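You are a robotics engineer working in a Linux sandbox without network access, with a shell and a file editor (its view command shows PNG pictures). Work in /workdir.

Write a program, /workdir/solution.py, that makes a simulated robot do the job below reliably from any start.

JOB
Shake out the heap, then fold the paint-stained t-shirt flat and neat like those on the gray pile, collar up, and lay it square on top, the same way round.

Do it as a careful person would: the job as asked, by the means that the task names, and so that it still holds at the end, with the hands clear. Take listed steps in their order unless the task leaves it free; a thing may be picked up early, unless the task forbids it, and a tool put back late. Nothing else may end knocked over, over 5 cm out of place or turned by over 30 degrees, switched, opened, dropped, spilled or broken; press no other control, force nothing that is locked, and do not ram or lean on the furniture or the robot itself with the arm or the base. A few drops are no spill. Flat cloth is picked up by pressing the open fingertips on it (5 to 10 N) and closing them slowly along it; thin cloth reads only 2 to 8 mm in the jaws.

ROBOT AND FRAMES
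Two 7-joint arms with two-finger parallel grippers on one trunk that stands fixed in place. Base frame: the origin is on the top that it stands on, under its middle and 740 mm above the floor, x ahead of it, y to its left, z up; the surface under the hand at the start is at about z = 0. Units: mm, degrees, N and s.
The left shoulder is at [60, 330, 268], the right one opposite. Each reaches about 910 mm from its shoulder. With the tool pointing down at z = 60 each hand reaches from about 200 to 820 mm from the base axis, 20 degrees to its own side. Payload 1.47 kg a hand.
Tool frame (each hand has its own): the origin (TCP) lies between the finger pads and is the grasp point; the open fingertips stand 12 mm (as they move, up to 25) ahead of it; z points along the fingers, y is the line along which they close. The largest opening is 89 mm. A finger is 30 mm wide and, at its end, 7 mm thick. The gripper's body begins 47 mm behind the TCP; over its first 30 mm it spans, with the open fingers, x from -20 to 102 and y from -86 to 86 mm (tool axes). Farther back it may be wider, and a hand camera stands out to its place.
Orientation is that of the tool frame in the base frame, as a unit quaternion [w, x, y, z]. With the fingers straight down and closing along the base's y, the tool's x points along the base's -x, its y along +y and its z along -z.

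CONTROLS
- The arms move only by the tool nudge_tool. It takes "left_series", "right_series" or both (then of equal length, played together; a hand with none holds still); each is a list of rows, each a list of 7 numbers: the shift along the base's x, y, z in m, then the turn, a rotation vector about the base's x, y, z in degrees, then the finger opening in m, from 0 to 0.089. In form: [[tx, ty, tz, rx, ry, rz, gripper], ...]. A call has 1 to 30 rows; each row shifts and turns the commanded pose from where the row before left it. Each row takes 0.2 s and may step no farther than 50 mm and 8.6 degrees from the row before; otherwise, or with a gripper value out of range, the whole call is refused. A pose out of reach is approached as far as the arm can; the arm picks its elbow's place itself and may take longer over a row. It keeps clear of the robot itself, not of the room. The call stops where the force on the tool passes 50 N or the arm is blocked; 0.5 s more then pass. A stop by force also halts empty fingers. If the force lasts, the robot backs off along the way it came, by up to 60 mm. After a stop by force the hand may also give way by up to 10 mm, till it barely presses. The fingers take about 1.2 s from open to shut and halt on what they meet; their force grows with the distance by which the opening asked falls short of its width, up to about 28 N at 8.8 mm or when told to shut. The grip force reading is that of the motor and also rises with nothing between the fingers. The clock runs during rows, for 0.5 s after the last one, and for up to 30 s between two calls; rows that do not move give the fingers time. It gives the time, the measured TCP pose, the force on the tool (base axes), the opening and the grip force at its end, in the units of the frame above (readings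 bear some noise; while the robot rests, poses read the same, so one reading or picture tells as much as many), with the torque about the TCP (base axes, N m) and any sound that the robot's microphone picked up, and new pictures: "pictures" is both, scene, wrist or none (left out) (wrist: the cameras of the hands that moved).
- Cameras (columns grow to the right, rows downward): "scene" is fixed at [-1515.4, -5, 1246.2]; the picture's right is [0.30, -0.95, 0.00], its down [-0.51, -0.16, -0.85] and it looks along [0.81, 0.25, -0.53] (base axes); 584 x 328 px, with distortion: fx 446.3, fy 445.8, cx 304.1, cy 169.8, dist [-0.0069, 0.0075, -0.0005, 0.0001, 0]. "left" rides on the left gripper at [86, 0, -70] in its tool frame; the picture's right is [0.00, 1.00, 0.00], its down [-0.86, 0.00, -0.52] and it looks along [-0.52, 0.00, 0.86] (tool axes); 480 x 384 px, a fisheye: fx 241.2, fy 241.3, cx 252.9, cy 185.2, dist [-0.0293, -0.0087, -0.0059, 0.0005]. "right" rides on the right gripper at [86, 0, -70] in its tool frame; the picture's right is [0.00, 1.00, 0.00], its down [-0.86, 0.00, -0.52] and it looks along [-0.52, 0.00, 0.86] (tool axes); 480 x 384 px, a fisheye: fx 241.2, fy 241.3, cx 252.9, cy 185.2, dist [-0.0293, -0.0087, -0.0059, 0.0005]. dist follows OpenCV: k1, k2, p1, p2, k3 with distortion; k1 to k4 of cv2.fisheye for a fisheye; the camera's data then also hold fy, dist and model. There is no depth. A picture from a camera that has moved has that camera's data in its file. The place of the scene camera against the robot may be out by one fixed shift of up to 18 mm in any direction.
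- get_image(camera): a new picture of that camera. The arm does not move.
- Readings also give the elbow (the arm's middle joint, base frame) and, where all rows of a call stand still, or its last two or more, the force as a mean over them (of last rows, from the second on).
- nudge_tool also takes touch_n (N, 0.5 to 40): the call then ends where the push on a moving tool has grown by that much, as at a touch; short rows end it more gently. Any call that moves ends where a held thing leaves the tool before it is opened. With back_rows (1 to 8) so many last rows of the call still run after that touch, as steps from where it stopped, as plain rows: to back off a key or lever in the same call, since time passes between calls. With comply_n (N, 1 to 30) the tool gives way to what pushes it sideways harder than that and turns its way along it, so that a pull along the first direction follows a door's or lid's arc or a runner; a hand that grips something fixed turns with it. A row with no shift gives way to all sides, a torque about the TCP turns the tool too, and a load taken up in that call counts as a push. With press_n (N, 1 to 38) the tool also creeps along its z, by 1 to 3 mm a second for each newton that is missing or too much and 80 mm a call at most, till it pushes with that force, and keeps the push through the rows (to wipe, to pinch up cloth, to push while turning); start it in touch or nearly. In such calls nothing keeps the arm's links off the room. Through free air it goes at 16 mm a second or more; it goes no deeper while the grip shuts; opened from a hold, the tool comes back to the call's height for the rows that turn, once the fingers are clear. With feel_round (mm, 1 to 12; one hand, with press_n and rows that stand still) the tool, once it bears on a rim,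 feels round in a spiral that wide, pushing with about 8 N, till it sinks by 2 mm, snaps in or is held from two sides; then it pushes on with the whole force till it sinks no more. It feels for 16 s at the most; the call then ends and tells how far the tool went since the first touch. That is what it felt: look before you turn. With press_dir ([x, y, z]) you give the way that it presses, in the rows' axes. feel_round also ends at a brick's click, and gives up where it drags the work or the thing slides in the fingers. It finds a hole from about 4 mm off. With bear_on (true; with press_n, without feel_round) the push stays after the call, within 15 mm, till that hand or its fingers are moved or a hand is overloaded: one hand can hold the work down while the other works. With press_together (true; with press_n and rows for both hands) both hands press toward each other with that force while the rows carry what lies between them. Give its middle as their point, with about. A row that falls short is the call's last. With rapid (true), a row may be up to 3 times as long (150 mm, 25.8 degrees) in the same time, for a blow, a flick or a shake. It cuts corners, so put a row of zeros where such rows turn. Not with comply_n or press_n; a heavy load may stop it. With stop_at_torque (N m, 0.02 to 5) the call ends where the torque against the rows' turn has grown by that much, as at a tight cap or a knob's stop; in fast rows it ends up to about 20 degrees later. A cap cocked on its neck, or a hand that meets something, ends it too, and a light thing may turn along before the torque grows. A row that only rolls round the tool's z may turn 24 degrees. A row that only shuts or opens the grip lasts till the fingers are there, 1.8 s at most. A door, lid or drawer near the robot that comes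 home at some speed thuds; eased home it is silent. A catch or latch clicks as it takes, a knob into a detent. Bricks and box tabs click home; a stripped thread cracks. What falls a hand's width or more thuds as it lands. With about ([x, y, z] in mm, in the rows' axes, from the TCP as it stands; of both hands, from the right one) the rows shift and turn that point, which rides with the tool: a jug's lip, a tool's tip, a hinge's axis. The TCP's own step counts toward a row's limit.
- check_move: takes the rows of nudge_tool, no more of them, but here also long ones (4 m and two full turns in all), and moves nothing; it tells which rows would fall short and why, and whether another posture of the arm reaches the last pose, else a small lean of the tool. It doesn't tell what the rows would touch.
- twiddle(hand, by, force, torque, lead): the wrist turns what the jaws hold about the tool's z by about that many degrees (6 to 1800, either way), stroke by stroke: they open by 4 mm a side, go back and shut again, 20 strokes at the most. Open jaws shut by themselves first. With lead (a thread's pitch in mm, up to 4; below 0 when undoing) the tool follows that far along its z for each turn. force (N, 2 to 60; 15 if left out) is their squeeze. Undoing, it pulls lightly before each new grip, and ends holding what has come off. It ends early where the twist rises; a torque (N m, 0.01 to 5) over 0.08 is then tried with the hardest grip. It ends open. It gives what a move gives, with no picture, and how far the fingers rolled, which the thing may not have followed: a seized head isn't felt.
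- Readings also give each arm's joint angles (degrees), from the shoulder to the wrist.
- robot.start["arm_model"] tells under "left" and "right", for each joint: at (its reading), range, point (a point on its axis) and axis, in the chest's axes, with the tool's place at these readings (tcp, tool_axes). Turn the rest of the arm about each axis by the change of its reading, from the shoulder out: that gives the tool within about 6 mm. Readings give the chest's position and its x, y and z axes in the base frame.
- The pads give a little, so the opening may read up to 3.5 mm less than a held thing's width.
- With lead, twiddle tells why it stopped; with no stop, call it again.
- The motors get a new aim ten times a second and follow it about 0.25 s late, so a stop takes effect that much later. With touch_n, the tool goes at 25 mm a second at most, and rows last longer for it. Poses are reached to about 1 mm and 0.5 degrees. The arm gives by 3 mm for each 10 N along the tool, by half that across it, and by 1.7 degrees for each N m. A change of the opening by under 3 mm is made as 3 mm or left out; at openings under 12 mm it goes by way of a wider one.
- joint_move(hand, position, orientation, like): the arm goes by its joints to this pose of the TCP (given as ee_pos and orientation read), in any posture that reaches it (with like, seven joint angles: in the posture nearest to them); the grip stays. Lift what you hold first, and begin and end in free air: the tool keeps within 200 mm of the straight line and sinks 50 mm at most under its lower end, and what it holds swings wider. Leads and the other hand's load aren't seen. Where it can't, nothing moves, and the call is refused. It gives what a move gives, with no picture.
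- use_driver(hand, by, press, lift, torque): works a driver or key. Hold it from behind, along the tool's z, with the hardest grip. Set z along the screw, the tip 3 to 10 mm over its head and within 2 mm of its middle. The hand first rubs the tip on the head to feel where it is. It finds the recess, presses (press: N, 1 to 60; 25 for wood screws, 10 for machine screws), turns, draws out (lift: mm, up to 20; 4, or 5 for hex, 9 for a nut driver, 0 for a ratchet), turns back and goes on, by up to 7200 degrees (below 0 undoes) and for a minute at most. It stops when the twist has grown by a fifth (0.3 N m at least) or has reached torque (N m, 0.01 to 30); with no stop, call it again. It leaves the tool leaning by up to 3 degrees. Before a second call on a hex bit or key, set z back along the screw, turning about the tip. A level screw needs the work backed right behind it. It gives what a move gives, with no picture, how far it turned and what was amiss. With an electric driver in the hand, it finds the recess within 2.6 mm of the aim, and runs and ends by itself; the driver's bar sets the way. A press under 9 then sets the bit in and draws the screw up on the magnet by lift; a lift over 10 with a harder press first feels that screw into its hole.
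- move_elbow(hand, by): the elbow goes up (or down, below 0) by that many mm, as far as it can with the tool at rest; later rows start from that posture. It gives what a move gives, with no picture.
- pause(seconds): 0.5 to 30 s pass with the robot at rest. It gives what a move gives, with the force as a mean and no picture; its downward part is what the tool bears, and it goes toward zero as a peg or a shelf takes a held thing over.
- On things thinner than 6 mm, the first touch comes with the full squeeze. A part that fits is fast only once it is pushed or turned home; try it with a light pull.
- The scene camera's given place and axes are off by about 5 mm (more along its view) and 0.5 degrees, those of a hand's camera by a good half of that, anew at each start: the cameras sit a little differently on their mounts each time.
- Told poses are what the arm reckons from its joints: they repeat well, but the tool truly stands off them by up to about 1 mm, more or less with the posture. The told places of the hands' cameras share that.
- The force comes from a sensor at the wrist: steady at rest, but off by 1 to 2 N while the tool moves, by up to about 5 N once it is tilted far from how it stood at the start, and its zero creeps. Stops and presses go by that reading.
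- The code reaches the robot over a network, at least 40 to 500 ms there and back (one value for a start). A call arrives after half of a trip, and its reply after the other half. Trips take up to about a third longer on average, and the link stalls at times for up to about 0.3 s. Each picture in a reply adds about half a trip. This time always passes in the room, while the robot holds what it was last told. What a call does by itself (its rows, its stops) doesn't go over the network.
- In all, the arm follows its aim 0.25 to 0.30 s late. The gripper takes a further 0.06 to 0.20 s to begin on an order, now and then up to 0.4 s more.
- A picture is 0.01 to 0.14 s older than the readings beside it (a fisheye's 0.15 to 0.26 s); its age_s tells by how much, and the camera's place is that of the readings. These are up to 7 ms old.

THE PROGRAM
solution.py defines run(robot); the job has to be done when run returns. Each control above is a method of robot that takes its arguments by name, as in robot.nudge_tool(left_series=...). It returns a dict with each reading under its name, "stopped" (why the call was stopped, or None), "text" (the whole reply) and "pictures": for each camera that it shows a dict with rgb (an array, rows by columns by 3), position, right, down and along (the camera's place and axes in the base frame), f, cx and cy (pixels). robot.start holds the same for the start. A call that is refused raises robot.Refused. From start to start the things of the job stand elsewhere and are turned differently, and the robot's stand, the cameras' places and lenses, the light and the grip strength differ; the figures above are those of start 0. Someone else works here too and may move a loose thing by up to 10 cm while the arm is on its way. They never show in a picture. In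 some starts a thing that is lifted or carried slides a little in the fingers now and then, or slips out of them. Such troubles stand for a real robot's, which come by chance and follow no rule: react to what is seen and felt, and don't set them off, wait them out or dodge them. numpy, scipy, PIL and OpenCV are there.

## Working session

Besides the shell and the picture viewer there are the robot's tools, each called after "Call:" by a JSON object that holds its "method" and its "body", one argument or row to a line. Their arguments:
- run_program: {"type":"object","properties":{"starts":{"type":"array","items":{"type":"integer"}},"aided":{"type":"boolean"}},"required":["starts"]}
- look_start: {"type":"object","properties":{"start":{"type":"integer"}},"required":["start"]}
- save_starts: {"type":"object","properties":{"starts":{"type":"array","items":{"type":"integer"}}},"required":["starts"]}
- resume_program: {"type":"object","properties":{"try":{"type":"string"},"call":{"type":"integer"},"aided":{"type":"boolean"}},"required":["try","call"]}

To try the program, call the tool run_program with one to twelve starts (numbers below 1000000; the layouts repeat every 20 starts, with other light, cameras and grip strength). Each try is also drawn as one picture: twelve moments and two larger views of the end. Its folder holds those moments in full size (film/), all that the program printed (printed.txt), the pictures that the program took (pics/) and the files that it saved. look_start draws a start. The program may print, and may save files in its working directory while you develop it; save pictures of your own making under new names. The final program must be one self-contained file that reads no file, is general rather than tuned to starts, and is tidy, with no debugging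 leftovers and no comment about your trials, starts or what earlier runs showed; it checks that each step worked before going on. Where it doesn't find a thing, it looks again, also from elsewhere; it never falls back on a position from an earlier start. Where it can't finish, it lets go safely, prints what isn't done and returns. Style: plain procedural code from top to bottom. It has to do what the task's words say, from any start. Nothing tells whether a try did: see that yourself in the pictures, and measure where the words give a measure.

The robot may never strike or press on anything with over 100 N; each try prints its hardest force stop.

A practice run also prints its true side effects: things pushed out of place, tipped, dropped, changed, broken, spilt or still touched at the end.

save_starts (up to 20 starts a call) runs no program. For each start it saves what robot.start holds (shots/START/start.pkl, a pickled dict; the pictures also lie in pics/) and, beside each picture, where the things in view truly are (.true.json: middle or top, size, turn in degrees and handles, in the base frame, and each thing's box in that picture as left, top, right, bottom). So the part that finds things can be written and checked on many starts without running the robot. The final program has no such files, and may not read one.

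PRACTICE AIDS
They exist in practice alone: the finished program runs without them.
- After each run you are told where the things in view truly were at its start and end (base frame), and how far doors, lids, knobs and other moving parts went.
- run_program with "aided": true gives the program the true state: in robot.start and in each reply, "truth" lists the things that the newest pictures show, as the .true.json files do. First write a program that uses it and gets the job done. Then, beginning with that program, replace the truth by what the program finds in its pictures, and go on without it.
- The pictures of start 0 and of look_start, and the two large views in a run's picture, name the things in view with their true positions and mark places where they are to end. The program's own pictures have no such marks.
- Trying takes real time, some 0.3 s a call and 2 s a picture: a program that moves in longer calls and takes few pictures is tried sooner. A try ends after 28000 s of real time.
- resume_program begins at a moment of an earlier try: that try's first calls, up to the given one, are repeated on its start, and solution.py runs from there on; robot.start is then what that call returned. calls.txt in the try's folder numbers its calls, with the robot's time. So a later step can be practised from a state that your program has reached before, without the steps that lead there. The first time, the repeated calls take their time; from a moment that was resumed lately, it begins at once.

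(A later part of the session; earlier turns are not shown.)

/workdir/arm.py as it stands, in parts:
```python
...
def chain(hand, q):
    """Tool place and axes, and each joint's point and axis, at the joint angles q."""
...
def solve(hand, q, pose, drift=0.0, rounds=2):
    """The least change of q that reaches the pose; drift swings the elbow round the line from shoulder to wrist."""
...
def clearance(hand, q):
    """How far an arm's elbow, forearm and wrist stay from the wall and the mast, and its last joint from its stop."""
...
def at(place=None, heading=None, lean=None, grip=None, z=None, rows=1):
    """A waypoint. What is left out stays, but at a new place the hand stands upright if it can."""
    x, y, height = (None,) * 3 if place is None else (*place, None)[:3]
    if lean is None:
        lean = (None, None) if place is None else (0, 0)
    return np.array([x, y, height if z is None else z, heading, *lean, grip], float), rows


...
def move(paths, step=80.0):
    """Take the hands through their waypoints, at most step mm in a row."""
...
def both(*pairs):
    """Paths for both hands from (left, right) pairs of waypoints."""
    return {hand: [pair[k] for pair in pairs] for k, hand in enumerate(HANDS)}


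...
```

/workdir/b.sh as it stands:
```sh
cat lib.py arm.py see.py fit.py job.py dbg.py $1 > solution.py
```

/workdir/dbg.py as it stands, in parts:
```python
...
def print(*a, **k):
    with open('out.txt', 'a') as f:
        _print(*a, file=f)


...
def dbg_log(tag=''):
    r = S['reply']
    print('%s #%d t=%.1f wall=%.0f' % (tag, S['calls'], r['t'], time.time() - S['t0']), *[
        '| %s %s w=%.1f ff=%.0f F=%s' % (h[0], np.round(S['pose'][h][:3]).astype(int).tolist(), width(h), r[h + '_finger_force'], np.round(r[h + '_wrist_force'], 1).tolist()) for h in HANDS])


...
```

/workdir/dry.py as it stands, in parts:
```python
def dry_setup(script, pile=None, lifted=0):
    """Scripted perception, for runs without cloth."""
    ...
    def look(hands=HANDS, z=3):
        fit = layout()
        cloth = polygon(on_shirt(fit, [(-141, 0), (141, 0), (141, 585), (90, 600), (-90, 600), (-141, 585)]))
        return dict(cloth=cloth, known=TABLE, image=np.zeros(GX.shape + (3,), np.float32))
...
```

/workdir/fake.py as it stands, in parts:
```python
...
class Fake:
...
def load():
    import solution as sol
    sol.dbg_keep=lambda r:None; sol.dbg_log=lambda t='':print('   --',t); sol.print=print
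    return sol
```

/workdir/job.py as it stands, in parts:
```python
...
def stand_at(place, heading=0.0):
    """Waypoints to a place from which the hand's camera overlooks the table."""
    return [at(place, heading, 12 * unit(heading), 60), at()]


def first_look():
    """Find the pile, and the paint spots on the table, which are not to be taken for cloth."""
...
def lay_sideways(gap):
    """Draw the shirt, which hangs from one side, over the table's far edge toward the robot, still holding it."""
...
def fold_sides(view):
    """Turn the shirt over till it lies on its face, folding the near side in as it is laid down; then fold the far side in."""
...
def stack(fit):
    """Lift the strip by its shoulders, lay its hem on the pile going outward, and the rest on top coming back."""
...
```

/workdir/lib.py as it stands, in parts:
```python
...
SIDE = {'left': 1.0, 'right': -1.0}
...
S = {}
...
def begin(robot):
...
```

```bash
cd /workdir; cat > dry2.py <<'EOF'

def run(robot):
    global row_to
    begin(robot)
    first_look()
    dbg_log('looked')
    dry_setup(dict(tips=[], ribs=[102] * 19, stains=[0, 0]), None, 0)
    real_row = row_to
    def row_to(hand, pose):
        raised = pose.copy()
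        raised[2] = max(pose[2], np.interp(np.hypot(pose[0] - 230, pose[1] - 40), [190, 260], [110, -5]))
        row = real_row(hand, raised)
        S['pose'][hand] = pose.copy()
        return row
    try:
        move(both((at((600, 100, 680), 80, grip=0), at((600, -370, 680), 35, grip=0))))
        lay_sideways(465)
        stack(fold_sides(look()))
    except (Trouble, robot.Refused) as trouble:
        print('TROUBLE', trouble)
EOF
cat dry.py dry2.py > tmp/dd.py; sed -i "s/^FACE_LINE = .*/FACE_LINE = -1/" tmp/dd.py; sh b.sh tmp/dd.py; python -c "import solution"
```

```text
(no output)
```

Call:
{"method": "run_program", "body": {
  "starts": [10,8,2,3],
  "aided": true
}}

```text
start 10: the program ran to its end; ended at 32 s after 12 calls; force stops 0; side effects: none; picture: runs/012_start10/film.png
truly, at the start (base frame, mm): paint-stained t-shirt middle [230.0, 40.0, 40.0], its own corners (two of the hem, then the upper outer ends) [[94.0, 0.0, 2.0], [226.0, 46.0, 1.0], [198.0, -72.0, 2.0], [131.0, 64.0, 1.0]], the middle of its top edge [356.0, 105.0, 2.0], 13% lying open; folded gray t-shirt middle [429.0, 507.0, 38.0], turned 106.0 degrees; folded gray t-shirt middle [431.0, 511.0, 19.0], turned 105.0 degrees; shirt board middle [426.0, 510.0, 5.0], turned 105.0 degrees
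truly, at the end (base frame, mm): paint-stained t-shirt middle [230.0, 40.0, 40.0], its own corners (two of the hem, then the upper outer ends) [[94.0, 0.0, 2.0], [226.0, 46.0, 1.0], [198.0, -72.0, 2.0], [131.0, 64.0, 1.0]], the middle of its top edge [356.0, 105.0, 2.0], 13% lying open; folded gray t-shirt middle [429.0, 507.0, 38.0], turned 106.0 degrees

start 8: the program ran to its end; ended at 44 s after 14 calls; force stops 0; side effects: none; picture: runs/012_start8/film.png
truly, at the start (base frame, mm): paint-stained t-shirt middle [230.0, 40.0, 40.0], its own corners (two of the hem, then the upper outer ends) [[98.0, 90.0, 2.0], [230.0, 47.0, 1.0], [137.0, -30.0, 2.0], [166.0, 118.0, 1.0]], the middle of its top edge [370.0, 16.0, 2.0], 13% lying open; folded gray t-shirt middle [402.0, 485.0, 38.0], turned 71.0 degrees; folded gray t-shirt middle [405.0, 487.0, 19.0], turned 70.0 degrees; shirt board middle [401.0, 489.0, 5.0], turned 71.0 degrees
truly, at the end (base frame, mm): paint-stained t-shirt middle [230.0, 40.0, 40.0], its own corners (two of the hem, then the upper outer ends) [[98.0, 90.0, 2.0], [230.0, 47.0, 1.0], [137.0, -30.0, 2.0], [166.0, 118.0, 1.0]], the middle of its top edge [370.0, 16.0, 2.0], 13% lying open; folded gray t-shirt middle [402.0, 485.0, 38.0], turned 71.0 degrees; folded gray t-shirt middle [405.0, 487.0, 19.0], turned 70.0 degrees; shirt board middle [401.0, 489.0, 5.0], turned 71.0 degrees

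start 2: the program ran to its end; ended at 64 s after 22 calls; force stops 1, the hardest at 53 N; side effects: none; picture: runs/012_start2/film.png
truly, at the start (base frame, mm): paint-stained t-shirt middle [230.0, 40.0, 40.0], its own corners (two of the hem, then the upper outer ends) [[118.0, 126.0, 2.0], [232.0, 47.0, 1.0], [121.0, 0.0, 2.0], [191.0, 134.0, 1.0]], the middle of its top edge [357.0, -23.0, 2.0], 13% lying open; folded gray t-shirt middle [413.0, 337.0, 38.0], turned 98.0 degrees; folded gray t-shirt middle [415.0, 340.0, 19.0], turned 97.0 degrees; shirt board middle [411.0, 340.0, 5.0], turned 98.0 degrees
truly, at the end (base frame, mm): paint-stained t-shirt middle [230.0, 40.0, 40.0], its own corners (two of the hem, then the upper outer ends) [[118.0, 126.0, 2.0], [232.0, 47.0, 1.0], [121.0, 0.0, 2.0], [191.0, 134.0, 1.0]], the middle of its top edge [357.0, -23.0, 2.0], 13% lying open; folded gray t-shirt middle [413.0, 337.0, 38.0], turned 98.0 degrees; folded gray t-shirt middle [415.0, 340.0, 19.0], turned 97.0 degrees; shirt board middle [411.0, 340.0, 5.0], turned 98.0 degrees

start 3: the program ran to its end; ended at 40 s after 14 calls; force stops 0; side effects: none; picture: runs/012_start3/film.png
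truly, at the start (base frame, mm): paint-stained t-shirt middle [230.0, 40.0, 40.0], its own corners (two of the hem, then the upper outer ends) [[90.0, 62.0, 2.0], [228.0, 47.0, 1.0], [153.0, -48.0, 2.0], [151.0, 104.0, 1.0]], the middle of its top edge [372.0, 45.0, 2.0], 13% lying open; folded gray t-shirt middle [413.0, 452.0, 38.0], turned 110.0 degrees; folded gray t-shirt middle [414.0, 455.0, 19.0], turned 109.0 degrees; shirt board middle [410.0, 454.0, 5.0], turned 110.0 degrees
truly, at the end (base frame, mm): paint-stained t-shirt middle [230.0, 40.0, 40.0], its own corners (two of the hem, then the upper outer ends) [[90.0, 62.0, 2.0], [228.0, 47.0, 1.0], [153.0, -48.0, 2.0], [151.0, 104.0, 1.0]], the middle of its top edge [372.0, 45.0, 2.0], 13% lying open; folded gray t-shirt middle [413.0, 452.0, 38.0], turned 110.0 degrees; folded gray t-shirt middle [414.0, 455.0, 19.0], turned 109.0 degrees; shirt board middle [410.0, 454.0, 5.0], turned 110.0 degrees
```

```bash
cd /workdir; for s in 10 8 2 3; do echo == $s; cat runs/012_start$s/out.txt; cat runs/012_start$s/printed.txt; done; cat runs/012_start2/calls.txt
```

```text
== 10
   truth #0 [[94, 0, 2], [226, 46, 1], [198, -72, 2], [131, 64, 1], [356, 105, 2]] open 0.13 top 131.0 down
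pile [435. 512.  17. 351. 282.]
looked #3 t=3.4 wall=6 | l [400, 330, 490] w=59.8 ff=0 F=[0.0, -0.1, -0.2] | r [400, -100, 490] w=59.5 ff=0 F=[-0.2, 0.2, 0.1]
   swivel right 4 [ 3. 38.] [-1. -2. -3. -4.] err 1.0
   swivel right 7 [ 5. 49.] [-1. -1. -2. -3. -4. -6. -8.] err 5.0
   stains held 0
folded #8 t=20.7 wall=42 | l [315, 81, 18] w=0.0 ff=18 F=[0.0, 0.0, 0.0] | r [323, -384, 18] w=0.0 ff=18 F=[0.1, -0.1, -0.1]
   TIGHT right [-27.  15.] [ 323. -384.   18.   70.  -29.  -10.    0.] [ 430. -270.  480.    0.   12.    0.   60.]
   swivel right 4 [-27.  15.] [1. 1. 0. 0.] err 0.0
   flat fit [ 420. -390.  102.] 0 stains 0
   edge [-141. -141. -141. -141. -141. -141. -141. -141.] exact False face up False
   swivel right 6 [ 7. 99.] [ -2.  -4.  -5.  -8. -10. -13.] err 4.0
   OFF #12 t=32.2 wall=59 | l [599, 141, -1] w=56.3 ff=0 F=[-0.1, 0.0, 0.2] | r [606, -324, -1] w=56.7 ff=0 F=[0.0, 0.1, 0.0]
['stops so far: 1', 'stopped in row 7 (right hand): the arm was blocked (forearm on something outside); the commanded pose is now the measured one']
TROUBLE stopped in row 7 (right hand): the arm was blocked (forearm on something outside); the commanded pose is now the measured one
== 8
   truth #0 [[98, 90, 2], [230, 47, 1], [137, -30, 2], [166, 118, 1], [370, 16, 2]] open 0.13 top 131.0 down
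pile [416. 483. -18. 356. 282.]
looked #3 t=3.5 wall=8 | l [400, 330, 490] w=59.7 ff=0 F=[-0.2, 0.0, -0.1] | r [400, -100, 490] w=59.7 ff=0 F=[-0.1, 0.3, 0.0]
   swivel right 5 [ 2. 47.] [-1. -2. -3. -4. -7.] err 2.0
   swivel right 6 [-2. 60.] [-1. -1. -2. -4. -5. -7.] err 5.0
   stains held 0
folded #8 t=20.3 wall=70 | l [315, 81, 18] w=0.0 ff=21 F=[-0.4, 0.5, 0.2] | r [323, -384, 18] w=0.0 ff=22 F=[-0.7, -0.9, 0.0]
   flat fit [ 420. -390.  102.] 0 stains 0
   edge [-141. -141. -141. -141. -141. -141. -141. -141.] exact False face up False
far side #10 t=28.9 wall=97 | l [599, 141, -1] w=0.0 ff=22 F=[0.6, 0.3, 1.4] | r [606, -324, -1] w=0.0 ff=21 F=[0.3, -0.2, 0.7]
   held fit [ 420. -390.  102.] 0 layout [ 420. -390.  102.]
   stains held 0
   OFF #14 t=44.2 wall=144 | l [315, 80, 18] w=0.0 ff=22 F=[-0.4, 0.3, 0.1] | r [323, -384, 18] w=0.0 ff=20 F=[-0.7, -1.1, 0.0]
['stops so far: 1', 'stopped in row 11 (right hand): the arm was blocked (forearm on something outside); the commanded pose is now the measured one']
TROUBLE stopped in row 11 (right hand): the arm was blocked (forearm on something outside); the commanded pose is now the measured one
== 2
   truth #0 [[118, 126, 2], [232, 47, 1], [121, 0, 2], [191, 134, 1], [357, -23, 2]] open 0.13 top 131.0 down
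pile [426. 336.   8. 354. 281.]
looked #3 t=3.5 wall=8 | l [400, 330, 490] w=59.6 ff=0 F=[0.1, 0.1, -0.3] | r [400, -100, 490] w=59.6 ff=0 F=[0.6, -0.3, -0.3]
   stains held 0
   swivel right 5 [ 7. 71.] [ -0.  -2.  -5.  -8. -11.] err 3.0
folded #7 t=18.6 wall=45 | l [315, 26, 18] w=0.0 ff=23 F=[0.4, 0.3, -0.3] | r [323, -439, 18] w=0.0 ff=23 F=[0.4, 0.4, -0.2]
   swivel right 1 [-101.   93.] [-13.] err 4.0
   flat fit [ 420. -445.  102.] 0 stains 0
   edge [-141. -141. -141. -141. -141. -141. -141. -141.] exact False face up False
far side #10 t=28.5 wall=61 | l [599, 86, -1] w=0.0 ff=21 F=[-0.2, -0.4, 2.9] | r [606, -379, -1] w=0.0 ff=20 F=[-1.4, 0.1, 3.4]
   swivel right 1 [-141.   46.] [-7.] err 7.0
   held fit [ 420. -445.  102.] 0 layout [ 420. -445.  102.]
   stains held 0
folded #15 t=42.8 wall=102 | l [315, 25, 18] w=0.0 ff=21 F=[0.2, 0.2, -0.4] | r [323, -439, 18] w=0.0 ff=22 F=[0.1, 0.6, 0.2]
   TIGHT right [-12.  15.] [ 323. -439.   18.   70.  -26.  -23.    0.] [ 430. -270.  480.    0.   12.    0.   60.]
   swivel right 3 [-12.  15.] [0. 0. 0.] err 1.0
   flat fit [ 420. -445.  102.] 0 stains 0
   edge [-141. -141. -141. -141. -141. -141. -141. -141.] exact True face up False
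   swivel right 7 [-1. 62.] [ -2.  -3.  -5.  -7. -10. -13. -15.] err 4.0
far side #19 t=55.8 wall=128 | l [599, 86, -1] w=0.0 ff=23 F=[2.2, 0.2, 3.0] | r [606, -379, -1] w=0.0 ff=23 F=[0.2, -0.1, 1.1]
   swivel left 7 [ 0. 44.] [ -0.  -2.  -4.  -6.  -9. -12. -16.] err 33.0
   swivel right 4 [ 0. 41.] [-17. -21. -26. -30.] err 0.0
   OFF #22 t=63.7 wall=141 | l [325, 28, 18] w=0.0 ff=23 F=[0.4, -0.1, -0.1] | r [507, -400, 18] w=0.0 ff=23 F=[0.4, -0.4, -0.1]
['left hand out of reach, approached as far as the arm can: row 13 (row 13: the arm would meet the other arm; short by 6.0 mm and 3.0 degrees)', 'stops so far: 1, the hardest at 53 N']
TROUBLE a hand fell short
== 3
   truth #0 [[90, 62, 2], [228, 47, 1], [153, -48, 2], [151, 104, 1], [372, 45, 2]] open 0.13 top 131.0 down
pile [424. 456.  20. 351. 281.]
looked #3 t=3.4 wall=7 | l [400, 330, 490] w=59.7 ff=0 F=[-0.2, 0.2, -0.2] | r [400, -100, 490] w=60.0 ff=0 F=[-0.1, -0.1, -0.2]
   swivel right 5 [ 2. 47.] [-1. -1. -2. -4. -7.] err 1.0
   swivel right 6 [-2. 60.] [-1. -1. -2. -4. -5. -7.] err 5.0
   stains held 0
folded #8 t=17.2 wall=68 | l [315, 81, 18] w=0.0 ff=22 F=[-0.9, 0.6, 0.0] | r [323, -384, 18] w=0.0 ff=22 F=[0.2, -0.1, -0.2]
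   flat fit [ 420. -390.  102.] 0 stains 0
   edge [-141. -141. -141. -141. -141. -141. -141. -141.] exact False face up False
far side #10 t=25.6 wall=87 | l [599, 141, -1] w=0.0 ff=22 F=[-0.3, 0.1, -0.4] | r [606, -324, -1] w=0.0 ff=22 F=[0.2, -0.1, 0.4]
   held fit [ 420. -390.  102.] 0 layout [ 420. -390.  102.]
   stains held 0
   OFF #14 t=39.9 wall=130 | l [315, 80, 18] w=0.0 ff=22 F=[-0.9, 0.6, 0.2] | r [323, -384, 18] w=0.0 ff=22 F=[-0.2, -0.1, -0.2]
['stops so far: 1', 'stopped in row 11 (right hand): the arm was blocked (forearm on something outside); the commanded pose is now the measured one']
TROUBLE stopped in row 11 (right hand): the arm was blocked (forearm on something outside); the commanded pose is now the measured one
1 3.5 s nudge_tool
2 3.8 s get_image
3 4.2 s get_image
4 7.4 s nudge_tool
5 12.8 s nudge_tool
6 14.6 s joint_move
7 18.6 s nudge_tool
8 19.8 s move_elbow
9 23.8 s nudge_tool
10 28.5 s nudge_tool
11 31.6 s nudge_tool
12 33.4 s nudge_tool
13 34.6 s move_elbow
14 39.1 s nudge_tool
15 42.8 s nudge_tool
16 44.6 s joint_move
17 48.6 s nudge_tool
18 51.2 s joint_move
19 55.8 s nudge_tool
20 57.5 s joint_move
21 59.1 s move_elbow
22 63.7 s nudge_tool
```

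```bash
cd /workdir; cat > jl.py <<'EOF'
import json,sys,numpy as np,fake,pickle
sol=fake.load()
run=sys.argv[1]; st=int(run.split('start')[1])%20
F=fake.Fake(sol,st); sol.begin(F)
for l in open('runs/%s/log.jsonl'%run):
    r=json.loads(l)
    if r['shots'] and r['call']>0: continue
    out='#%d t=%.1f'%(r['call'],r['t'])
    for h in (sys.argv[2:] or ['right']):
        q=np.array(r[h+'_joint angles']); c,T,P,A=sol.chain(h,q)
        out+=' %s tcp %s q %s elbow %s wrist %s bulge %s clr %.0f'%(h[0],np.round(r[h+'_ee_pos']).astype(int).tolist(),np.round(q).astype(int).tolist(),np.round(P[3]).astype(int).tolist(),np.round(P[4]).astype(int).tolist(),np.round(P[3]+115*sol.SIDE[h]*A[3]).astype(int).tolist(),sol.clearance(h,q))
    print(out, r['stopped'] or '')
EOF
for s in 10 8 2 3; do echo == $s; python jl.py 012_start$s; done; python jl.py 012_start2 left | tail -5
```

```text
== 10
#0 t=0.0 r tcp [384, -79, 312] q [43, -14, -5, 117, -1, 76, -141] elbow [50, -346, 565] wrist [325, -127, 559] bulge [122, -436, 563] clr 29 
#1 t=3.4 r tcp [396, -100, 510] q [21, -14, 14, 86, -4, 97, 34] elbow [37, -325, 565] wrist [283, -143, 738] bulge [102, -419, 571] clr 46 
#4 t=5.4 r tcp [396, -100, 510] q [-21, -20, 43, 86, 10, 98, 23] elbow [12, -273, 556] wrist [277, -130, 736] bulge [50, -378, 583] clr 87 
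#5 t=8.3 r tcp [580, -367, 696] q [-19, -12, 12, 78, 4, 58, -41] elbow [53, -316, 565] wrist [334, -343, 774] bulge [38, -430, 570] clr 35 
#6 t=11.3 r tcp [579, -369, 694] q [-85, -26, 50, 76, 42, 67, -60] elbow [91, -227, 546] wrist [339, -319, 776] bulge [23, -312, 584] clr 96 
#7 t=16.6 r tcp [341, -379, 236] q [-54, -60, 33, 156, 37, 72, -113] elbow [-52, -126, 453] wrist [235, -328, 466] bulge [-112, -208, 507] clr 44 
#8 t=20.7 r tcp [335, -380, 40] q [-43, 10, 40, 142, -20, 60, -57] elbow [150, -369, 549] wrist [388, -353, 291] bulge [143, -483, 535] clr -18 
#9 t=22.6 r tcp [334, -380, 40] q [-4, 8, 2, 143, -13, 59, -63] elbow [152, -336, 551] wrist [387, -346, 290] bulge [146, -451, 550] clr 14 
#10 t=27.2 r tcp [426, -270, 500] q [-7, -23, 12, 97, 4, 94, 5] elbow [-6, -312, 558] wrist [301, -277, 725] bulge [2, -426, 567] clr 39 
#11 t=29.3 r tcp [426, -270, 500] q [-65, -39, 40, 95, 30, 103, -19] elbow [27, -178, 522] wrist [304, -245, 727] bulge [-29, -267, 568] clr 132 
#12 t=32.2 r tcp [563, -310, 262] q [-69, 8, 75, 109, -12, 65, -37] elbow [128, -364, 556] wrist [472, -317, 503] bulge [141, -477, 539] clr -12 stopped in row 7 (right hand): the arm was blocked (forearm on something outside); the commanded pose is now the measured one
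== 8
#0 t=0.0 r tcp [382, -86, 292] q [46, -15, -8, 121, -2, 73, -141] elbow [49, -352, 565] wrist [323, -134, 539] bulge [121, -442, 561] clr 23 
#1 t=3.5 r tcp [396, -100, 510] q [22, -14, 14, 86, -4, 97, 34] elbow [38, -326, 565] wrist [283, -144, 737] bulge [103, -420, 571] clr 45 
#4 t=6.4 r tcp [396, -100, 509] q [-30, -24, 47, 86, 14, 99, 20] elbow [6, -254, 551] wrist [275, -126, 736] bulge [33, -360, 585] clr 105 
#5 t=9.5 r tcp [580, -367, 694] q [-26, -12, 18, 78, 6, 59, -43] elbow [54, -309, 565] wrist [335, -341, 773] bulge [36, -423, 572] clr 42 
#6 t=11.7 r tcp [579, -367, 695] q [-82, -25, 49, 77, 39, 66, -59] elbow [86, -232, 548] wrist [338, -320, 776] bulge [22, -321, 585] clr 95 
#7 t=17.1 r tcp [341, -379, 236] q [-52, -58, 31, 156, 35, 71, -112] elbow [-57, -134, 459] wrist [234, -331, 466] bulge [-116, -219, 510] clr 52 
#8 t=20.3 r tcp [335, -380, 40] q [-106, -30, 106, 142, 20, 60, -90] elbow [153, -190, 514] wrist [389, -310, 283] bulge [157, -291, 570] clr 105 
#9 t=24.3 r tcp [426, -270, 500] q [-78, -46, 41, 93, 39, 109, -27] elbow [57, -143, 500] wrist [309, -236, 727] bulge [-17, -212, 554] clr 120 
#10 t=28.9 r tcp [606, -323, 24] q [-130, -50, 123, 107, 52, 54, -102] elbow [250, -172, 434] wrist [541, -282, 271] bulge [259, -260, 508] clr 133 
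#11 t=32.7 r tcp [583, -334, 638] q [-85, -26, 54, 77, 40, 75, -79] elbow [94, -226, 545] wrist [358, -306, 762] bulge [34, -316, 586] clr 109 
#12 t=35.3 r tcp [583, -333, 637] q [-85, -26, 54, 77, 40, 75, -79] elbow [94, -227, 545] wrist [359, -306, 763] bulge [35, -317, 586] clr 109 
#13 t=40.4 r tcp [341, -379, 237] q [-56, -61, 34, 155, 38, 73, -115] elbow [-46, -119, 449] wrist [237, -326, 467] bulge [-108, -198, 505] clr 39 
#14 t=44.2 r tcp [335, -380, 43] q [-47, 10, 44, 143, -20, 60, -57] elbow [146, -368, 550] wrist [386, -352, 294] bulge [139, -482, 537] clr -17 stopped in row 11 (right hand): the arm was blocked (forearm on something outside); the commanded pose is now the measured one
== 2
#0 t=0.0 r tcp [496, -87, 349] q [11, 4, 19, 92, -2, 84, -150] elbow [127, -300, 556] wrist [430, -126, 596] bulge [185, -399, 553] clr 50 
#1 t=3.5 r tcp [396, -100, 510] q [3, -16, 27, 87, 1, 97, 30] elbow [25, -308, 563] wrist [279, -140, 737] bulge [82, -408, 577] clr 57 
#4 t=7.4 r tcp [579, -368, 695] q [0, -12, -3, 78, -3, 59, -38] elbow [52, -333, 566] wrist [334, -349, 774] bulge [46, -448, 564] clr 17 
#5 t=12.8 r tcp [341, -429, 235] q [-8, -52, -6, 162, -17, 54, -73] elbow [-139, -309, 488] wrist [204, -372, 447] bulge [-161, -421, 479] clr 43 
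#6 t=14.6 r tcp [340, -428, 236] q [-41, -57, 24, 162, 18, 54, -102] elbow [-93, -170, 467] wrist [215, -336, 442] bulge [-142, -266, 507] clr 79 
#7 t=18.6 r tcp [334, -430, 38] q [-113, -21, 111, 147, -6, 50, -69] elbow [153, -236, 535] wrist [369, -330, 274] bulge [152, -344, 573] clr 85 
#8 t=19.8 r tcp [333, -430, 38] q [-109, -24, 108, 147, -2, 50, -73] elbow [152, -218, 528] wrist [368, -325, 272] bulge [154, -323, 573] clr 90 
#9 t=23.8 r tcp [425, -270, 500] q [-70, -41, 41, 95, 34, 105, -22] elbow [36, -164, 514] wrist [305, -242, 726] bulge [-27, -247, 564] clr 125 
#10 t=28.5 r tcp [606, -380, 24] q [-143, -44, 132, 107, 43, 48, -103] elbow [266, -224, 455] wrist [542, -339, 271] bulge [263, -323, 514] clr 76 
#11 t=31.6 r tcp [582, -388, 638] q [-79, -20, 52, 78, 29, 70, -80] elbow [88, -255, 555] wrist [359, -343, 760] bulge [33, -352, 585] clr 72 
#12 t=33.4 r tcp [583, -388, 638] q [-79, -20, 52, 78, 29, 70, -80] elbow [87, -255, 555] wrist [359, -343, 759] bulge [33, -352, 585] clr 72 
#13 t=34.6 r tcp [583, -387, 638] q [-82, -21, 52, 78, 31, 70, -81] elbow [90, -251, 553] wrist [360, -342, 759] bulge [33, -345, 586] clr 73 
#14 t=39.1 r tcp [340, -429, 236] q [-52, -62, 34, 161, 30, 59, -111] elbow [-65, -123, 442] wrist [222, -325, 441] bulge [-122, -205, 498] clr 39 
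#15 t=42.8 r tcp [332, -430, 38] q [-32, 9, 28, 145, -34, 58, -48] elbow [149, -357, 551] wrist [375, -357, 282] bulge [140, -472, 543] clr -7 
#16 t=44.6 r tcp [333, -430, 38] q [-4, 8, 0, 146, -29, 56, -51] elbow [151, -336, 552] wrist [374, -353, 281] bulge [142, -451, 552] clr 14 
#17 t=48.6 r tcp [425, -270, 500] q [-4, -23, 10, 97, 3, 94, 6] elbow [-6, -316, 558] wrist [301, -278, 725] bulge [4, -430, 566] clr 35 
#18 t=51.2 r tcp [426, -270, 500] q [-72, -42, 41, 94, 35, 106, -23] elbow [41, -160, 511] wrist [306, -241, 727] bulge [-25, -240, 562] clr 124 
#19 t=55.8 r tcp [606, -379, 24] q [-143, -44, 132, 107, 43, 49, -103] elbow [266, -222, 454] wrist [542, -338, 271] bulge [263, -321, 514] clr 77 
#20 t=57.5 r tcp [606, -379, 24] q [-143, -44, 132, 107, 43, 49, -103] elbow [266, -222, 454] wrist [542, -338, 271] bulge [264, -320, 513] clr 77 stopped (left hand): the force on the tool passed its limit at 53 N (the readings are from after the stop); the commanded pose is now the measured one
#21 t=59.1 r tcp [606, -379, 24] q [-127, -69, 105, 104, 72, 71, -116] elbow [268, -139, 360] wrist [552, -325, 271] bulge [268, -188, 464] clr 90 
#22 t=63.7 r tcp [494, -400, 39] q [-100, -59, 100, 148, 117, 49, -155] elbow [156, -87, 410] wrist [361, -319, 246] bulge [165, -147, 508] clr 40 
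== 3
#0 t=0.0 r tcp [379, -95, 350] q [46, -16, -8, 113, -2, 83, -142] elbow [44, -357, 564] wrist [320, -142, 596] bulge [116, -447, 559] clr 18 
#1 t=3.4 r tcp [396, -100, 510] q [22, -13, 13, 86, -4, 97, 35] elbow [39, -326, 565] wrist [283, -143, 738] bulge [105, -420, 571] clr 45 
#4 t=5.8 r tcp [396, -100, 509] q [-30, -24, 47, 86, 14, 98, 19] elbow [5, -254, 550] wrist [274, -126, 736] bulge [32, -360, 584] clr 105 
#5 t=7.8 r tcp [578, -369, 696] q [-26, -13, 17, 78, 7, 59, -43] elbow [54, -309, 565] wrist [334, -343, 774] bulge [35, -423, 572] clr 42 
#6 t=9.8 r tcp [580, -368, 694] q [-82, -25, 49, 76, 39, 66, -59] elbow [87, -234, 548] wrist [340, -322, 776] bulge [24, -323, 585] clr 93 
#7 t=14.4 r tcp [341, -379, 236] q [-52, -58, 31, 156, 36, 71, -112] elbow [-57, -135, 459] wrist [234, -330, 466] bulge [-116, -220, 510] clr 52 
#8 t=17.2 r tcp [335, -380, 40] q [-106, -31, 106, 142, 20, 60, -91] elbow [153, -189, 513] wrist [389, -311, 283] bulge [157, -289, 569] clr 104 
#9 t=21.1 r tcp [426, -269, 500] q [-78, -46, 41, 94, 39, 109, -27] elbow [57, -142, 499] wrist [308, -234, 727] bulge [-18, -211, 553] clr 119 
#10 t=25.6 r tcp [606, -324, 24] q [-130, -50, 123, 107, 52, 54, -102] elbow [251, -173, 434] wrist [541, -283, 270] bulge [259, -261, 508] clr 132 
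#11 t=29.3 r tcp [582, -334, 638] q [-86, -26, 54, 77, 40, 75, -80] elbow [94, -225, 544] wrist [358, -305, 762] bulge [34, -314, 585] clr 110 
#12 t=31.7 r tcp [582, -334, 638] q [-85, -26, 54, 77, 40, 75, -79] elbow [94, -226, 545] wrist [358, -305, 762] bulge [34, -315, 585] clr 110 
#13 t=36.2 r tcp [341, -379, 236] q [-56, -61, 34, 156, 38, 73, -115] elbow [-47, -120, 449] wrist [235, -328, 467] bulge [-109, -199, 504] clr 39 
#14 t=39.9 r tcp [334, -380, 42] q [-47, 10, 44, 143, -20, 60, -58] elbow [146, -369, 550] wrist [385, -353, 294] bulge [139, -483, 537] clr -18 stopped in row 11 (right hand): the arm was blocked (forearm on something outside); the commanded pose is now the measured one
#18 t=51.2 l tcp [425, 131, 499] q [19, -14, 11, 89, -3, 94, 29] elbow [40, 326, 565] wrist [308, 168, 726] bulge [96, 427, 570] clr 273 
#19 t=55.8 l tcp [600, 87, 25] q [20, 38, 4, 98, -4, 43, 129] elbow [268, 248, 465] wrist [531, 121, 271] bulge [314, 353, 460] clr 92 
#20 t=57.5 l tcp [601, 89, 25] q [40, 41, -19, 95, 19, 49, 115] elbow [249, 196, 455] wrist [536, 108, 274] bulge [296, 298, 480] clr 120 stopped (left hand): the force on the tool passed its limit at 53 N (the readings are from after the stop); the commanded pose is now the measured one
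#21 t=59.1 l tcp [601, 88, 25] q [40, 42, -19, 95, 19, 49, 115] elbow [249, 196, 455] wrist [537, 106, 274] bulge [297, 298, 479] clr 120 
#22 t=63.7 l tcp [320, 28, 132] q [1, -17, 57, 149, -17, 33, 175] elbow [0, 287, 556] wrist [196, 79, 352] bulge [93, 347, 585] clr 0 
```

View /workdir/runs/012_start8/film.png

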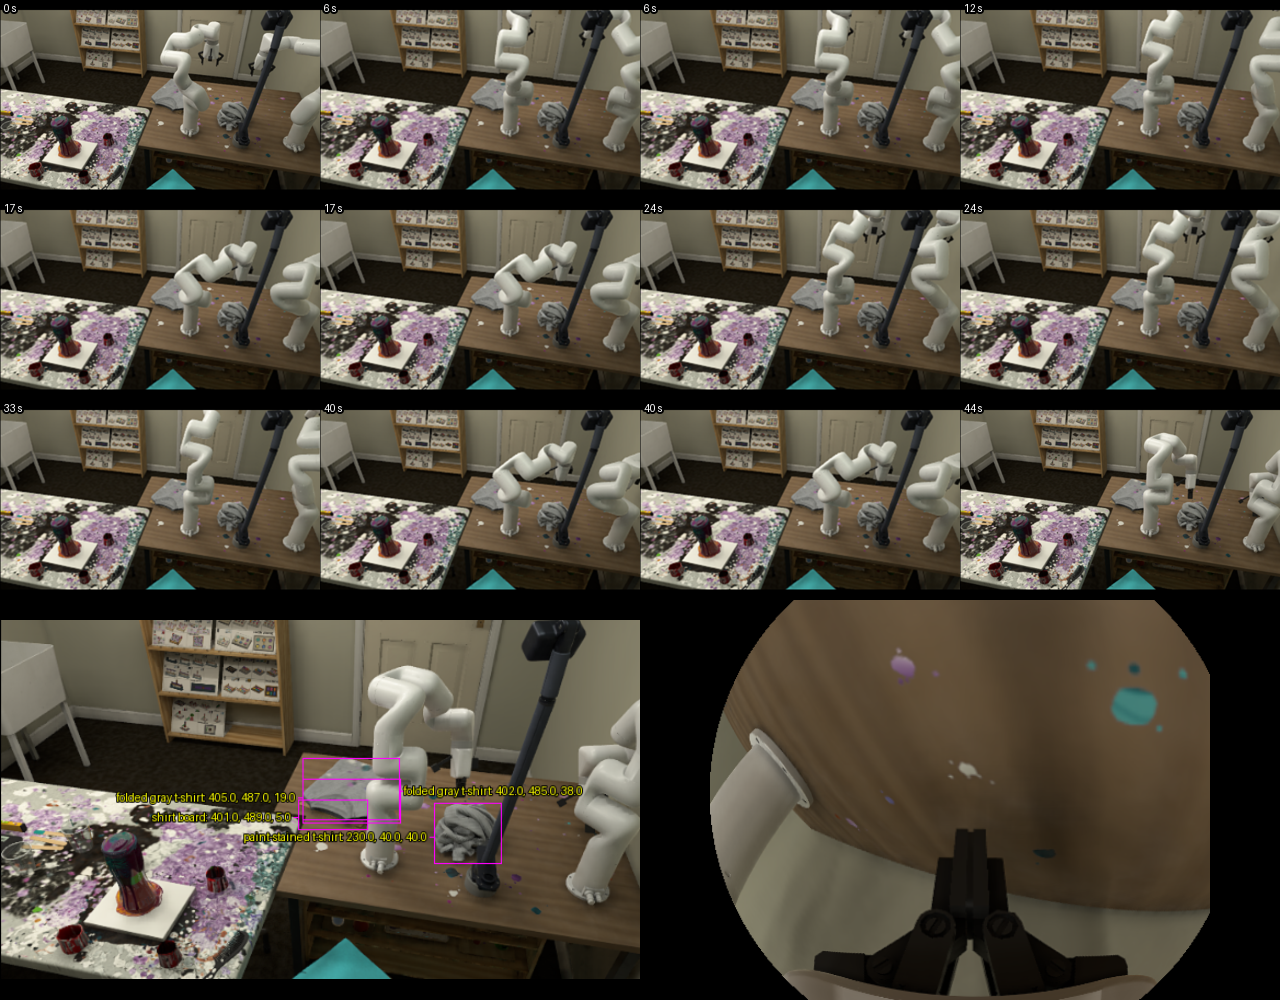

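```bash
cd /workdir; cat > rp.py <<'EOF'
"""Replays logged replies to recover the rows of each call."""
import json,sys,pickle,numpy as np,fake
sol=fake.load(); sol.print=lambda *a,**k:None; sol.dbg_log=lambda t='':None; sol.dbg_off=lambda:None
data=[]
for st in (10,8,2,3):
    L=[json.loads(l) for l in open('runs/012_start%d/log.jsonl'%st)]
    pile={10:[435,512,17,351,282],8:[416,483,-18,356,282],2:[426,336,8,354,281],3:[424,456,20,351,281]}[st]
    class R:
        class Refused(Exception): pass
        start=pickle.load(open('shots/%d/start.pkl'%st,'rb')); i=0
        def nx(s): s.i+=1; return L[s.i]
        def nudge_tool(s,**k):
            a=L[s.i]; b=s.nx()
            for h in ('left','right'):
                if h+'_series' in k: data.append(dict(st=st,call=s.i,hand=h,rows=np.array(k[h+'_series']),a=a,b=b))
            return b
        def joint_move(s,**k): return s.nx()
        move_elbow=joint_move
    r=R()
    def fl():
        sol.move({'left': sol.stand_at((400,330,490)), 'right': sol.stand_at((400, -100, 490))}); r.i+=2; sol.S['pile']=np.array(pile,float)
    sol.first_look=fl
    rt=sol.row_to
    try: sol.run(r)
    except IndexError: pass
    sol.row_to=rt
    print(st,r.i,len(L))
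pickle.dump(data,open('tmp/ikdata.pkl','wb'))
EOF
python rp.py
cat > ikm.py <<'EOF'
import pickle,numpy as np,fake,cv2
from scipy.spatial.transform import Rotation as Rot
sol=fake.load(); F=fake.Fake(sol,8); sol.begin(F)
data=pickle.load(open('tmp/ikdata.pkl','rb'))
def ik(h,q,p,R,sub=1,lam=20,rot=300,n=12,W=np.ones(7),clip=1e9):
    for _ in range(n):
        c,T,P,A=sol.chain(h,q)
        e=np.r_[p-c,rot*cv2.Rodrigues(R@T.T)[0].ravel()]
        if np.linalg.norm(e)<0.3: break
        J=np.vstack([np.cross(A,c-P).T,rot*A.T])
        dq=np.degrees(W*(J.T@np.linalg.solve((J*W)@J.T+lam**2*np.eye(6),e)))
        q=q+dq*min(1,clip/np.abs(dq).max())
    return q
def sim(d,sub=1,trace=False,**k):
    h=d['hand']; q=np.array(d['a'][h+'_joint angles']); c,T,_,_=sol.chain(h,q); p=c; R=Rot.from_matrix(T)
    for row in d['rows']:
        for s in range(sub):
            p=p+row[:3]*1000/sub; R=Rot.from_rotvec(row[3:6]/sub,degrees=True)*R
            q=ik(h,q,p,R.as_matrix(),**k)
        if trace: print('     ',np.round(q),round(sol.clearance(h,q)))
    return q
if __name__=='__main__':
  for d in data:
    h=d['hand']; real=np.array(d['b'][h+'_joint angles'])
    print(d['st'],d['call'],h[0],len(d['rows']),np.round(d['a'][h+'_joint angles']).astype(int),'->',np.round(real).astype(int),'err',[int(np.abs(sim(d,s)-real).max()) for s in (1,2,6)],'STOP' if d['b']['stopped'] else '')
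EOF
python ikm.py
```

```text
10 12 13
8 14 15
2 22 23
3 14 15
10 1 l 14 [  82  -50  -44  125  -32   95 -134] -> [ 31 -30 -18  99 -12  98  12] err [0, 0, 0] 
10 1 r 14 [  43  -14   -5  117   -1   76 -141] -> [ 21 -14  14  86  -4  97  34] err [0, 0, 0] 
10 5 l 7 [ 32 -30 -18  99 -12  98  12] -> [ 22  -8   0  79   3  48 102] err [1, 2, 2] 
10 5 r 7 [-21 -20  43  86  10  98  23] -> [-19 -12  12  78   4  58 -41] err [2, 2, 2] 
10 7 l 19 [ 22  -8   0  79   3  48 102] -> [ 38 -39  22 135   3  78 156] err [1, 2, 2] 
10 7 r 19 [-85 -26  50  76  42  67 -60] -> [ -54  -60   33  156   37   72 -113] err [7, 2, 0] 
10 8 l 11 [ 38 -39  22 135   3  78 156] -> [ 29   4   2 129  21  71 122] err [2, 2, 2] 
10 8 r 11 [ -54  -60   33  156   37   72 -113] -> [-43  10  40 142 -20  60 -57] err [64, 63, 63] 
10 10 l 16 [ 29   4   2 129  21  71 122] -> [ 34 -13  -1  88  -7  94  32] err [2, 2, 2] 
10 10 r 16 [ -4   8   2 143 -13  59 -63] -> [ -7 -23  12  97   4  94   5] err [0, 0, 0] 
10 12 l 19 [ 34 -13  -1  88  -7  94  32] -> [ 26   9  -5 102  -1  66  90] err [26, 26, 26] STOP
10 12 r 19 [-65 -39  40  95  30 103 -19] -> [-69   8  75 109 -12  65 -37] err [70, 70, 70] STOP
8 1 l 14 [  39  -30  -19  125  -10   83 -157] -> [ -4 -28   3  99   1  97  -1] err [0, 0, 0] 
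8 1 r 14 [  46  -15   -8  121   -2   73 -141] -> [ 22 -14  14  86  -4  97  34] err [2, 2, 2] 
8 5 l 7 [ -4 -28   3  99   1  97  -1] -> [-13  -9  30  79  12  49  97] err [1, 0, 0] 
8 5 r 7 [-30 -24  47  86  14  99  20] -> [-26 -12  18  78   6  59 -43] err [2, 2, 3] 
8 7 l 19 [-13  -9  30  79  12  49  97] -> [  6 -54  41 134  23  84 136] err [0, 0, 0] 
8 7 r 19 [-82 -25  49  77  39  66 -59] -> [ -52  -58   31  156   35   71 -112] err [6, 2, 0] 
8 8 l 11 [  6 -54  41 134  23  84 136] -> [-14   6  45 129  17  69 125] err [1, 0, 0] 
8 8 r 11 [ -52  -58   31  156   35   71 -112] -> [-106  -30  106  142   20   60  -90] err [1, 0, 1] 
8 9 l 16 [-14   6  45 129  17  69 125] -> [-11 -16  33  88   5  94  23] err [2, 0, 0] 
8 9 r 16 [-106  -30  106  142   20   60  -90] -> [-78 -46  41  93  39 109 -27] err [2, 0, 0] 
8 10 l 19 [-11 -16  33  88   5  94  23] -> [ -4  38  26 103 -23  44 137] err [2, 0, 0] 
8 10 r 19 [-78 -46  41  93  39 109 -27] -> [-130  -50  123  107   52   54 -102] err [3, 1, 0] 
8 11 l 11 [ -4  38  26 103 -23  44 137] -> [-10 -10  24  78  20  48 101] err [5, 4, 3] 
8 11 r 11 [-130  -50  123  107   52   54 -102] -> [-85 -26  54  77  40  75 -79] err [3, 0, 1] 
8 12 l 5 [-10 -10  24  78  20  48 101] -> [-15 -10  27  78  22  48 100] err [2, 3, 3] 
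8 12 r 5 [-85 -26  54  77  40  75 -79] -> [-85 -26  54  77  40  75 -79] err [1, 0, 0] 
8 13 l 18 [-15 -10  27  78  22  48 100] -> [  9 -52  40 134  21  82 137] err [2, 0, 0] 
8 13 r 18 [-85 -26  54  77  40  75 -79] -> [ -56  -61   34  155   38   73 -115] err [5, 1, 0] 
8 14 l 11 [  9 -52  40 134  21  82 137] -> [ -9   6  41 129  18  69 125] err [0, 0, 0] STOP
8 14 r 11 [ -56  -61   34  155   38   73 -115] -> [-47  10  44 143 -20  60 -57] err [59, 59, 59] STOP
2 1 l 14 [  63  -35  -25  124  -14   88 -138] -> [ 13 -28  -8  99  -5  97   4] err [0, 0, 0] 
2 1 r 14 [  11    4   19   92   -2   84 -150] -> [  3 -16  27  87   1  97  30] err [0, 0, 1] Traceback (most recent call last):
  File "/workdir/ikm.py", line 25, in <module>
    print(d['st'],d['call'],h[0],len(d['rows']),np.round(d['a'][h+'_joint angles']).astype(int),'->',np.round(real).astype(int),'err',[int(np.abs(sim(d,s)-real).max()) for s in (1,2,6)],'STOP' if d['b']['stopped'] else '')
                                                         ~~~~~~^^^^^^^^^^^^^^^^^^^
KeyError: 'left_joint angles'
```

```bash
cd /workdir; cat > t5.py <<'EOF'
from ikm import *
for d in data:
    if (d['st'],d['call'],d['hand']) in ((10,8,'right'),(8,8,'right'),(10,12,'right')):
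        print(d['st'],d['call'],d['b']['t']-d['a']['t'],len(d['rows']),np.round(d['b']['right_joint angles'])); sim(d,4,True)
        print(d['b']['text'][:600])
EOF
python t5.py
```

```text
10 8 4.099999999999998 11 [-43.  10.  40. 142. -20.  60. -57.]
      [ -54.  -60.   36.  159.   37.   70. -113.] 42
      [ -54.  -59.   40.  162.   37.   68. -112.] 42
      [ -54.  -58.   45.  165.   37.   65. -111.] 44
      [ -54.  -55.   51.  168.   38.   61. -110.] 51
      [ -55.  -50.   57.  170.   39.   56. -108.] 64
      [ -61.  -45.   62.  165.   37.   56. -106.] 86
      [ -67.  -41.   67.  160.   34.   56. -104.] 104
      [ -75.  -36.   75.  156.   30.   56. -100.] 104
      [-84. -33.  84. 151.  27.  57. -97.] 104
      [-95. -33.  94. 147.  25.  59. -95.] 105
      [-104.  -36.  104.  142.   25.   62.  -95.] 109
t: 20.7
left_ee_pos: [326.3, 83.4, 131.3]
left_orientation: [-0.161, 0.609, 0.75, -0.201]
left_wrist_force: [0.0, 0.0, 0.0]
left_wrist_torque: [0.03, -0.02, -0.04]
left_gripper_width: 0.0
left_finger_force: 17.5
left_joint angles: [28.6, 4.2, 2.3, 129.1, 21.0, 70.6, 121.6]
left_elbow: [123.8, 293.0, 556.0]
right_ee_pos: [335.3, -380.3, 40.3]
right_orientation: [-0.071, 0.791, 0.554, -0.251]
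right_wrist_force: [0.1, -0.1, -0.1]
right_wrist_torque: [0.01, 0.01, -0.01]
right_gripper_width: 0.0
right_finger_force: 17.7
right_joint angles: [-43.4, 10.4, 40.4, 142.4, -19.7, 60.3, -57.3]
right_elbow:
10 12 2.900000000000002 19 [-69.   8.  75. 109. -12.  65. -37.]
      [-65. -37.  44. 101.  29.  96. -28.] 138
      [-65. -33.  50. 105.  27.  88. -35.] 152
      [-67. -28.  56. 108.  25.  81. -42.] 142
      [-72. -20.  65. 110.  19.  73. -47.] 115
      [-85.  -4.  86. 110.   4.  65. -45.] 41
      [-116.  -18.  110.  108.   19.   64.  -65.] 102
      [-128.  -27.  120.  104.   27.   63.  -79.] 113
      [-138.  -35.  128.   98.   31.   62.  -90.] 108
      [-139.  -39.  130.  100.   35.   57.  -92.] 111
      [-141.  -43.  134.  101.   38.   53.  -95.] 113
      [-143.  -45.  136.  101.   40.   50.  -96.] 114
      [-143.  -46.  136.  101.   41.   50.  -96.] 115
      [-143.  -46.  136.  101.   41.   50.  -96.] 115
      [-142.  -45.  136.  103.   41.   49.  -96.] 117
      [-141.  -44.  135.  104.   41.   49.  -96.] 118
      [-140.  -44.  135.  105.   41.   48.  -96.] 120
      [-140.  -43.  135.  107.   40.   48.  -96.] 122
      [-139.  -42.  135.  108.   40.   47.  -96.] 124
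      [-139.  -42.  135.  108.   40.   47.  -96.] 124
t: 32.2
left_ee_pos: [561.0, 141.2, 255.0]
left_orientation: [0.016, 0.823, 0.567, 0.026]
left_wrist_force: [-0.1, 0.0, 0.2]
left_wrist_torque: [0.0, 0.0, 0.01]
left_gripper_width: 56.3
left_finger_force: 0.1
left_joint angles: [26.0, 9.2, -5.2, 102.1, -0.6, 65.6, 90.3]
left_elbow: [150.9, 290.9, 549.0]
right_ee_pos: [562.9, -310.5, 261.5]
right_orientation: [0.03, 0.913, 0.405, 0.024]
right_wrist_force: [0.0, 0.1, 0.0]
right_wrist_torque: [-0.01, -0.01, 0.0]
right_gripper_width: 56.7
right_finger_force: 0.1
right_joint angles: [-68.7, 8.5, 75.4, 109.4, -11.7, 65.3, -36.9]
right_elbow: [128.0,
8 8 3.1999999999999993 11 [-106.  -30.  106.  142.   20.   60.  -90.]
      [ -52.  -59.   35.  159.   35.   69. -111.] 50
      [ -52.  -58.   38.  163.   35.   67. -111.] 50
      [ -52.  -56.   43.  165.   35.   64. -110.] 53
      [ -52.  -53.   49.  168.   36.   60. -108.] 60
      [ -54.  -48.   55.  170.   37.   54. -107.] 74
      [ -59.  -43.   60.  165.   34.   54. -104.] 97
      [ -65.  -38.   65.  161.   31.   54. -101.] 100
      [-73. -33.  73. 156.  27.  54. -98.] 99
      [-83. -29.  82. 151.  23.  55. -94.] 98
      [-96. -28.  95. 147.  20.  57. -91.] 99
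      [-106.  -31.  106.  142.   21.   61.  -91.] 104
t: 20.3
left_ee_pos: [326.8, 82.9, 131.0]
left_orientation: [-0.162, 0.607, 0.751, -0.201]
left_wrist_force: [-0.4, 0.5, 0.2]
left_wrist_torque: [-0.07, -0.06, 0.04]
left_gripper_width: 0.0
left_finger_force: 21.3
left_joint angles: [-13.8, 6.3, 45.4, 129.1, 17.2, 69.3, 125.1]
left_elbow: [136.1, 310.0, 555.0]
right_ee_pos: [334.6, -379.7, 40.1]
right_orientation: [-0.073, 0.79, 0.555, -0.251]
right_wrist_force: [-0.7, -0.9, 0.0]
right_wrist_torque: [0.13, -0.07, -0.07]
right_gripper_width: 0.0
right_finger_force: 22.4
right_joint angles: [-106.1, -30.3, 105.8, 142.5, 19.5, 60.2, -90.2]
right_
```

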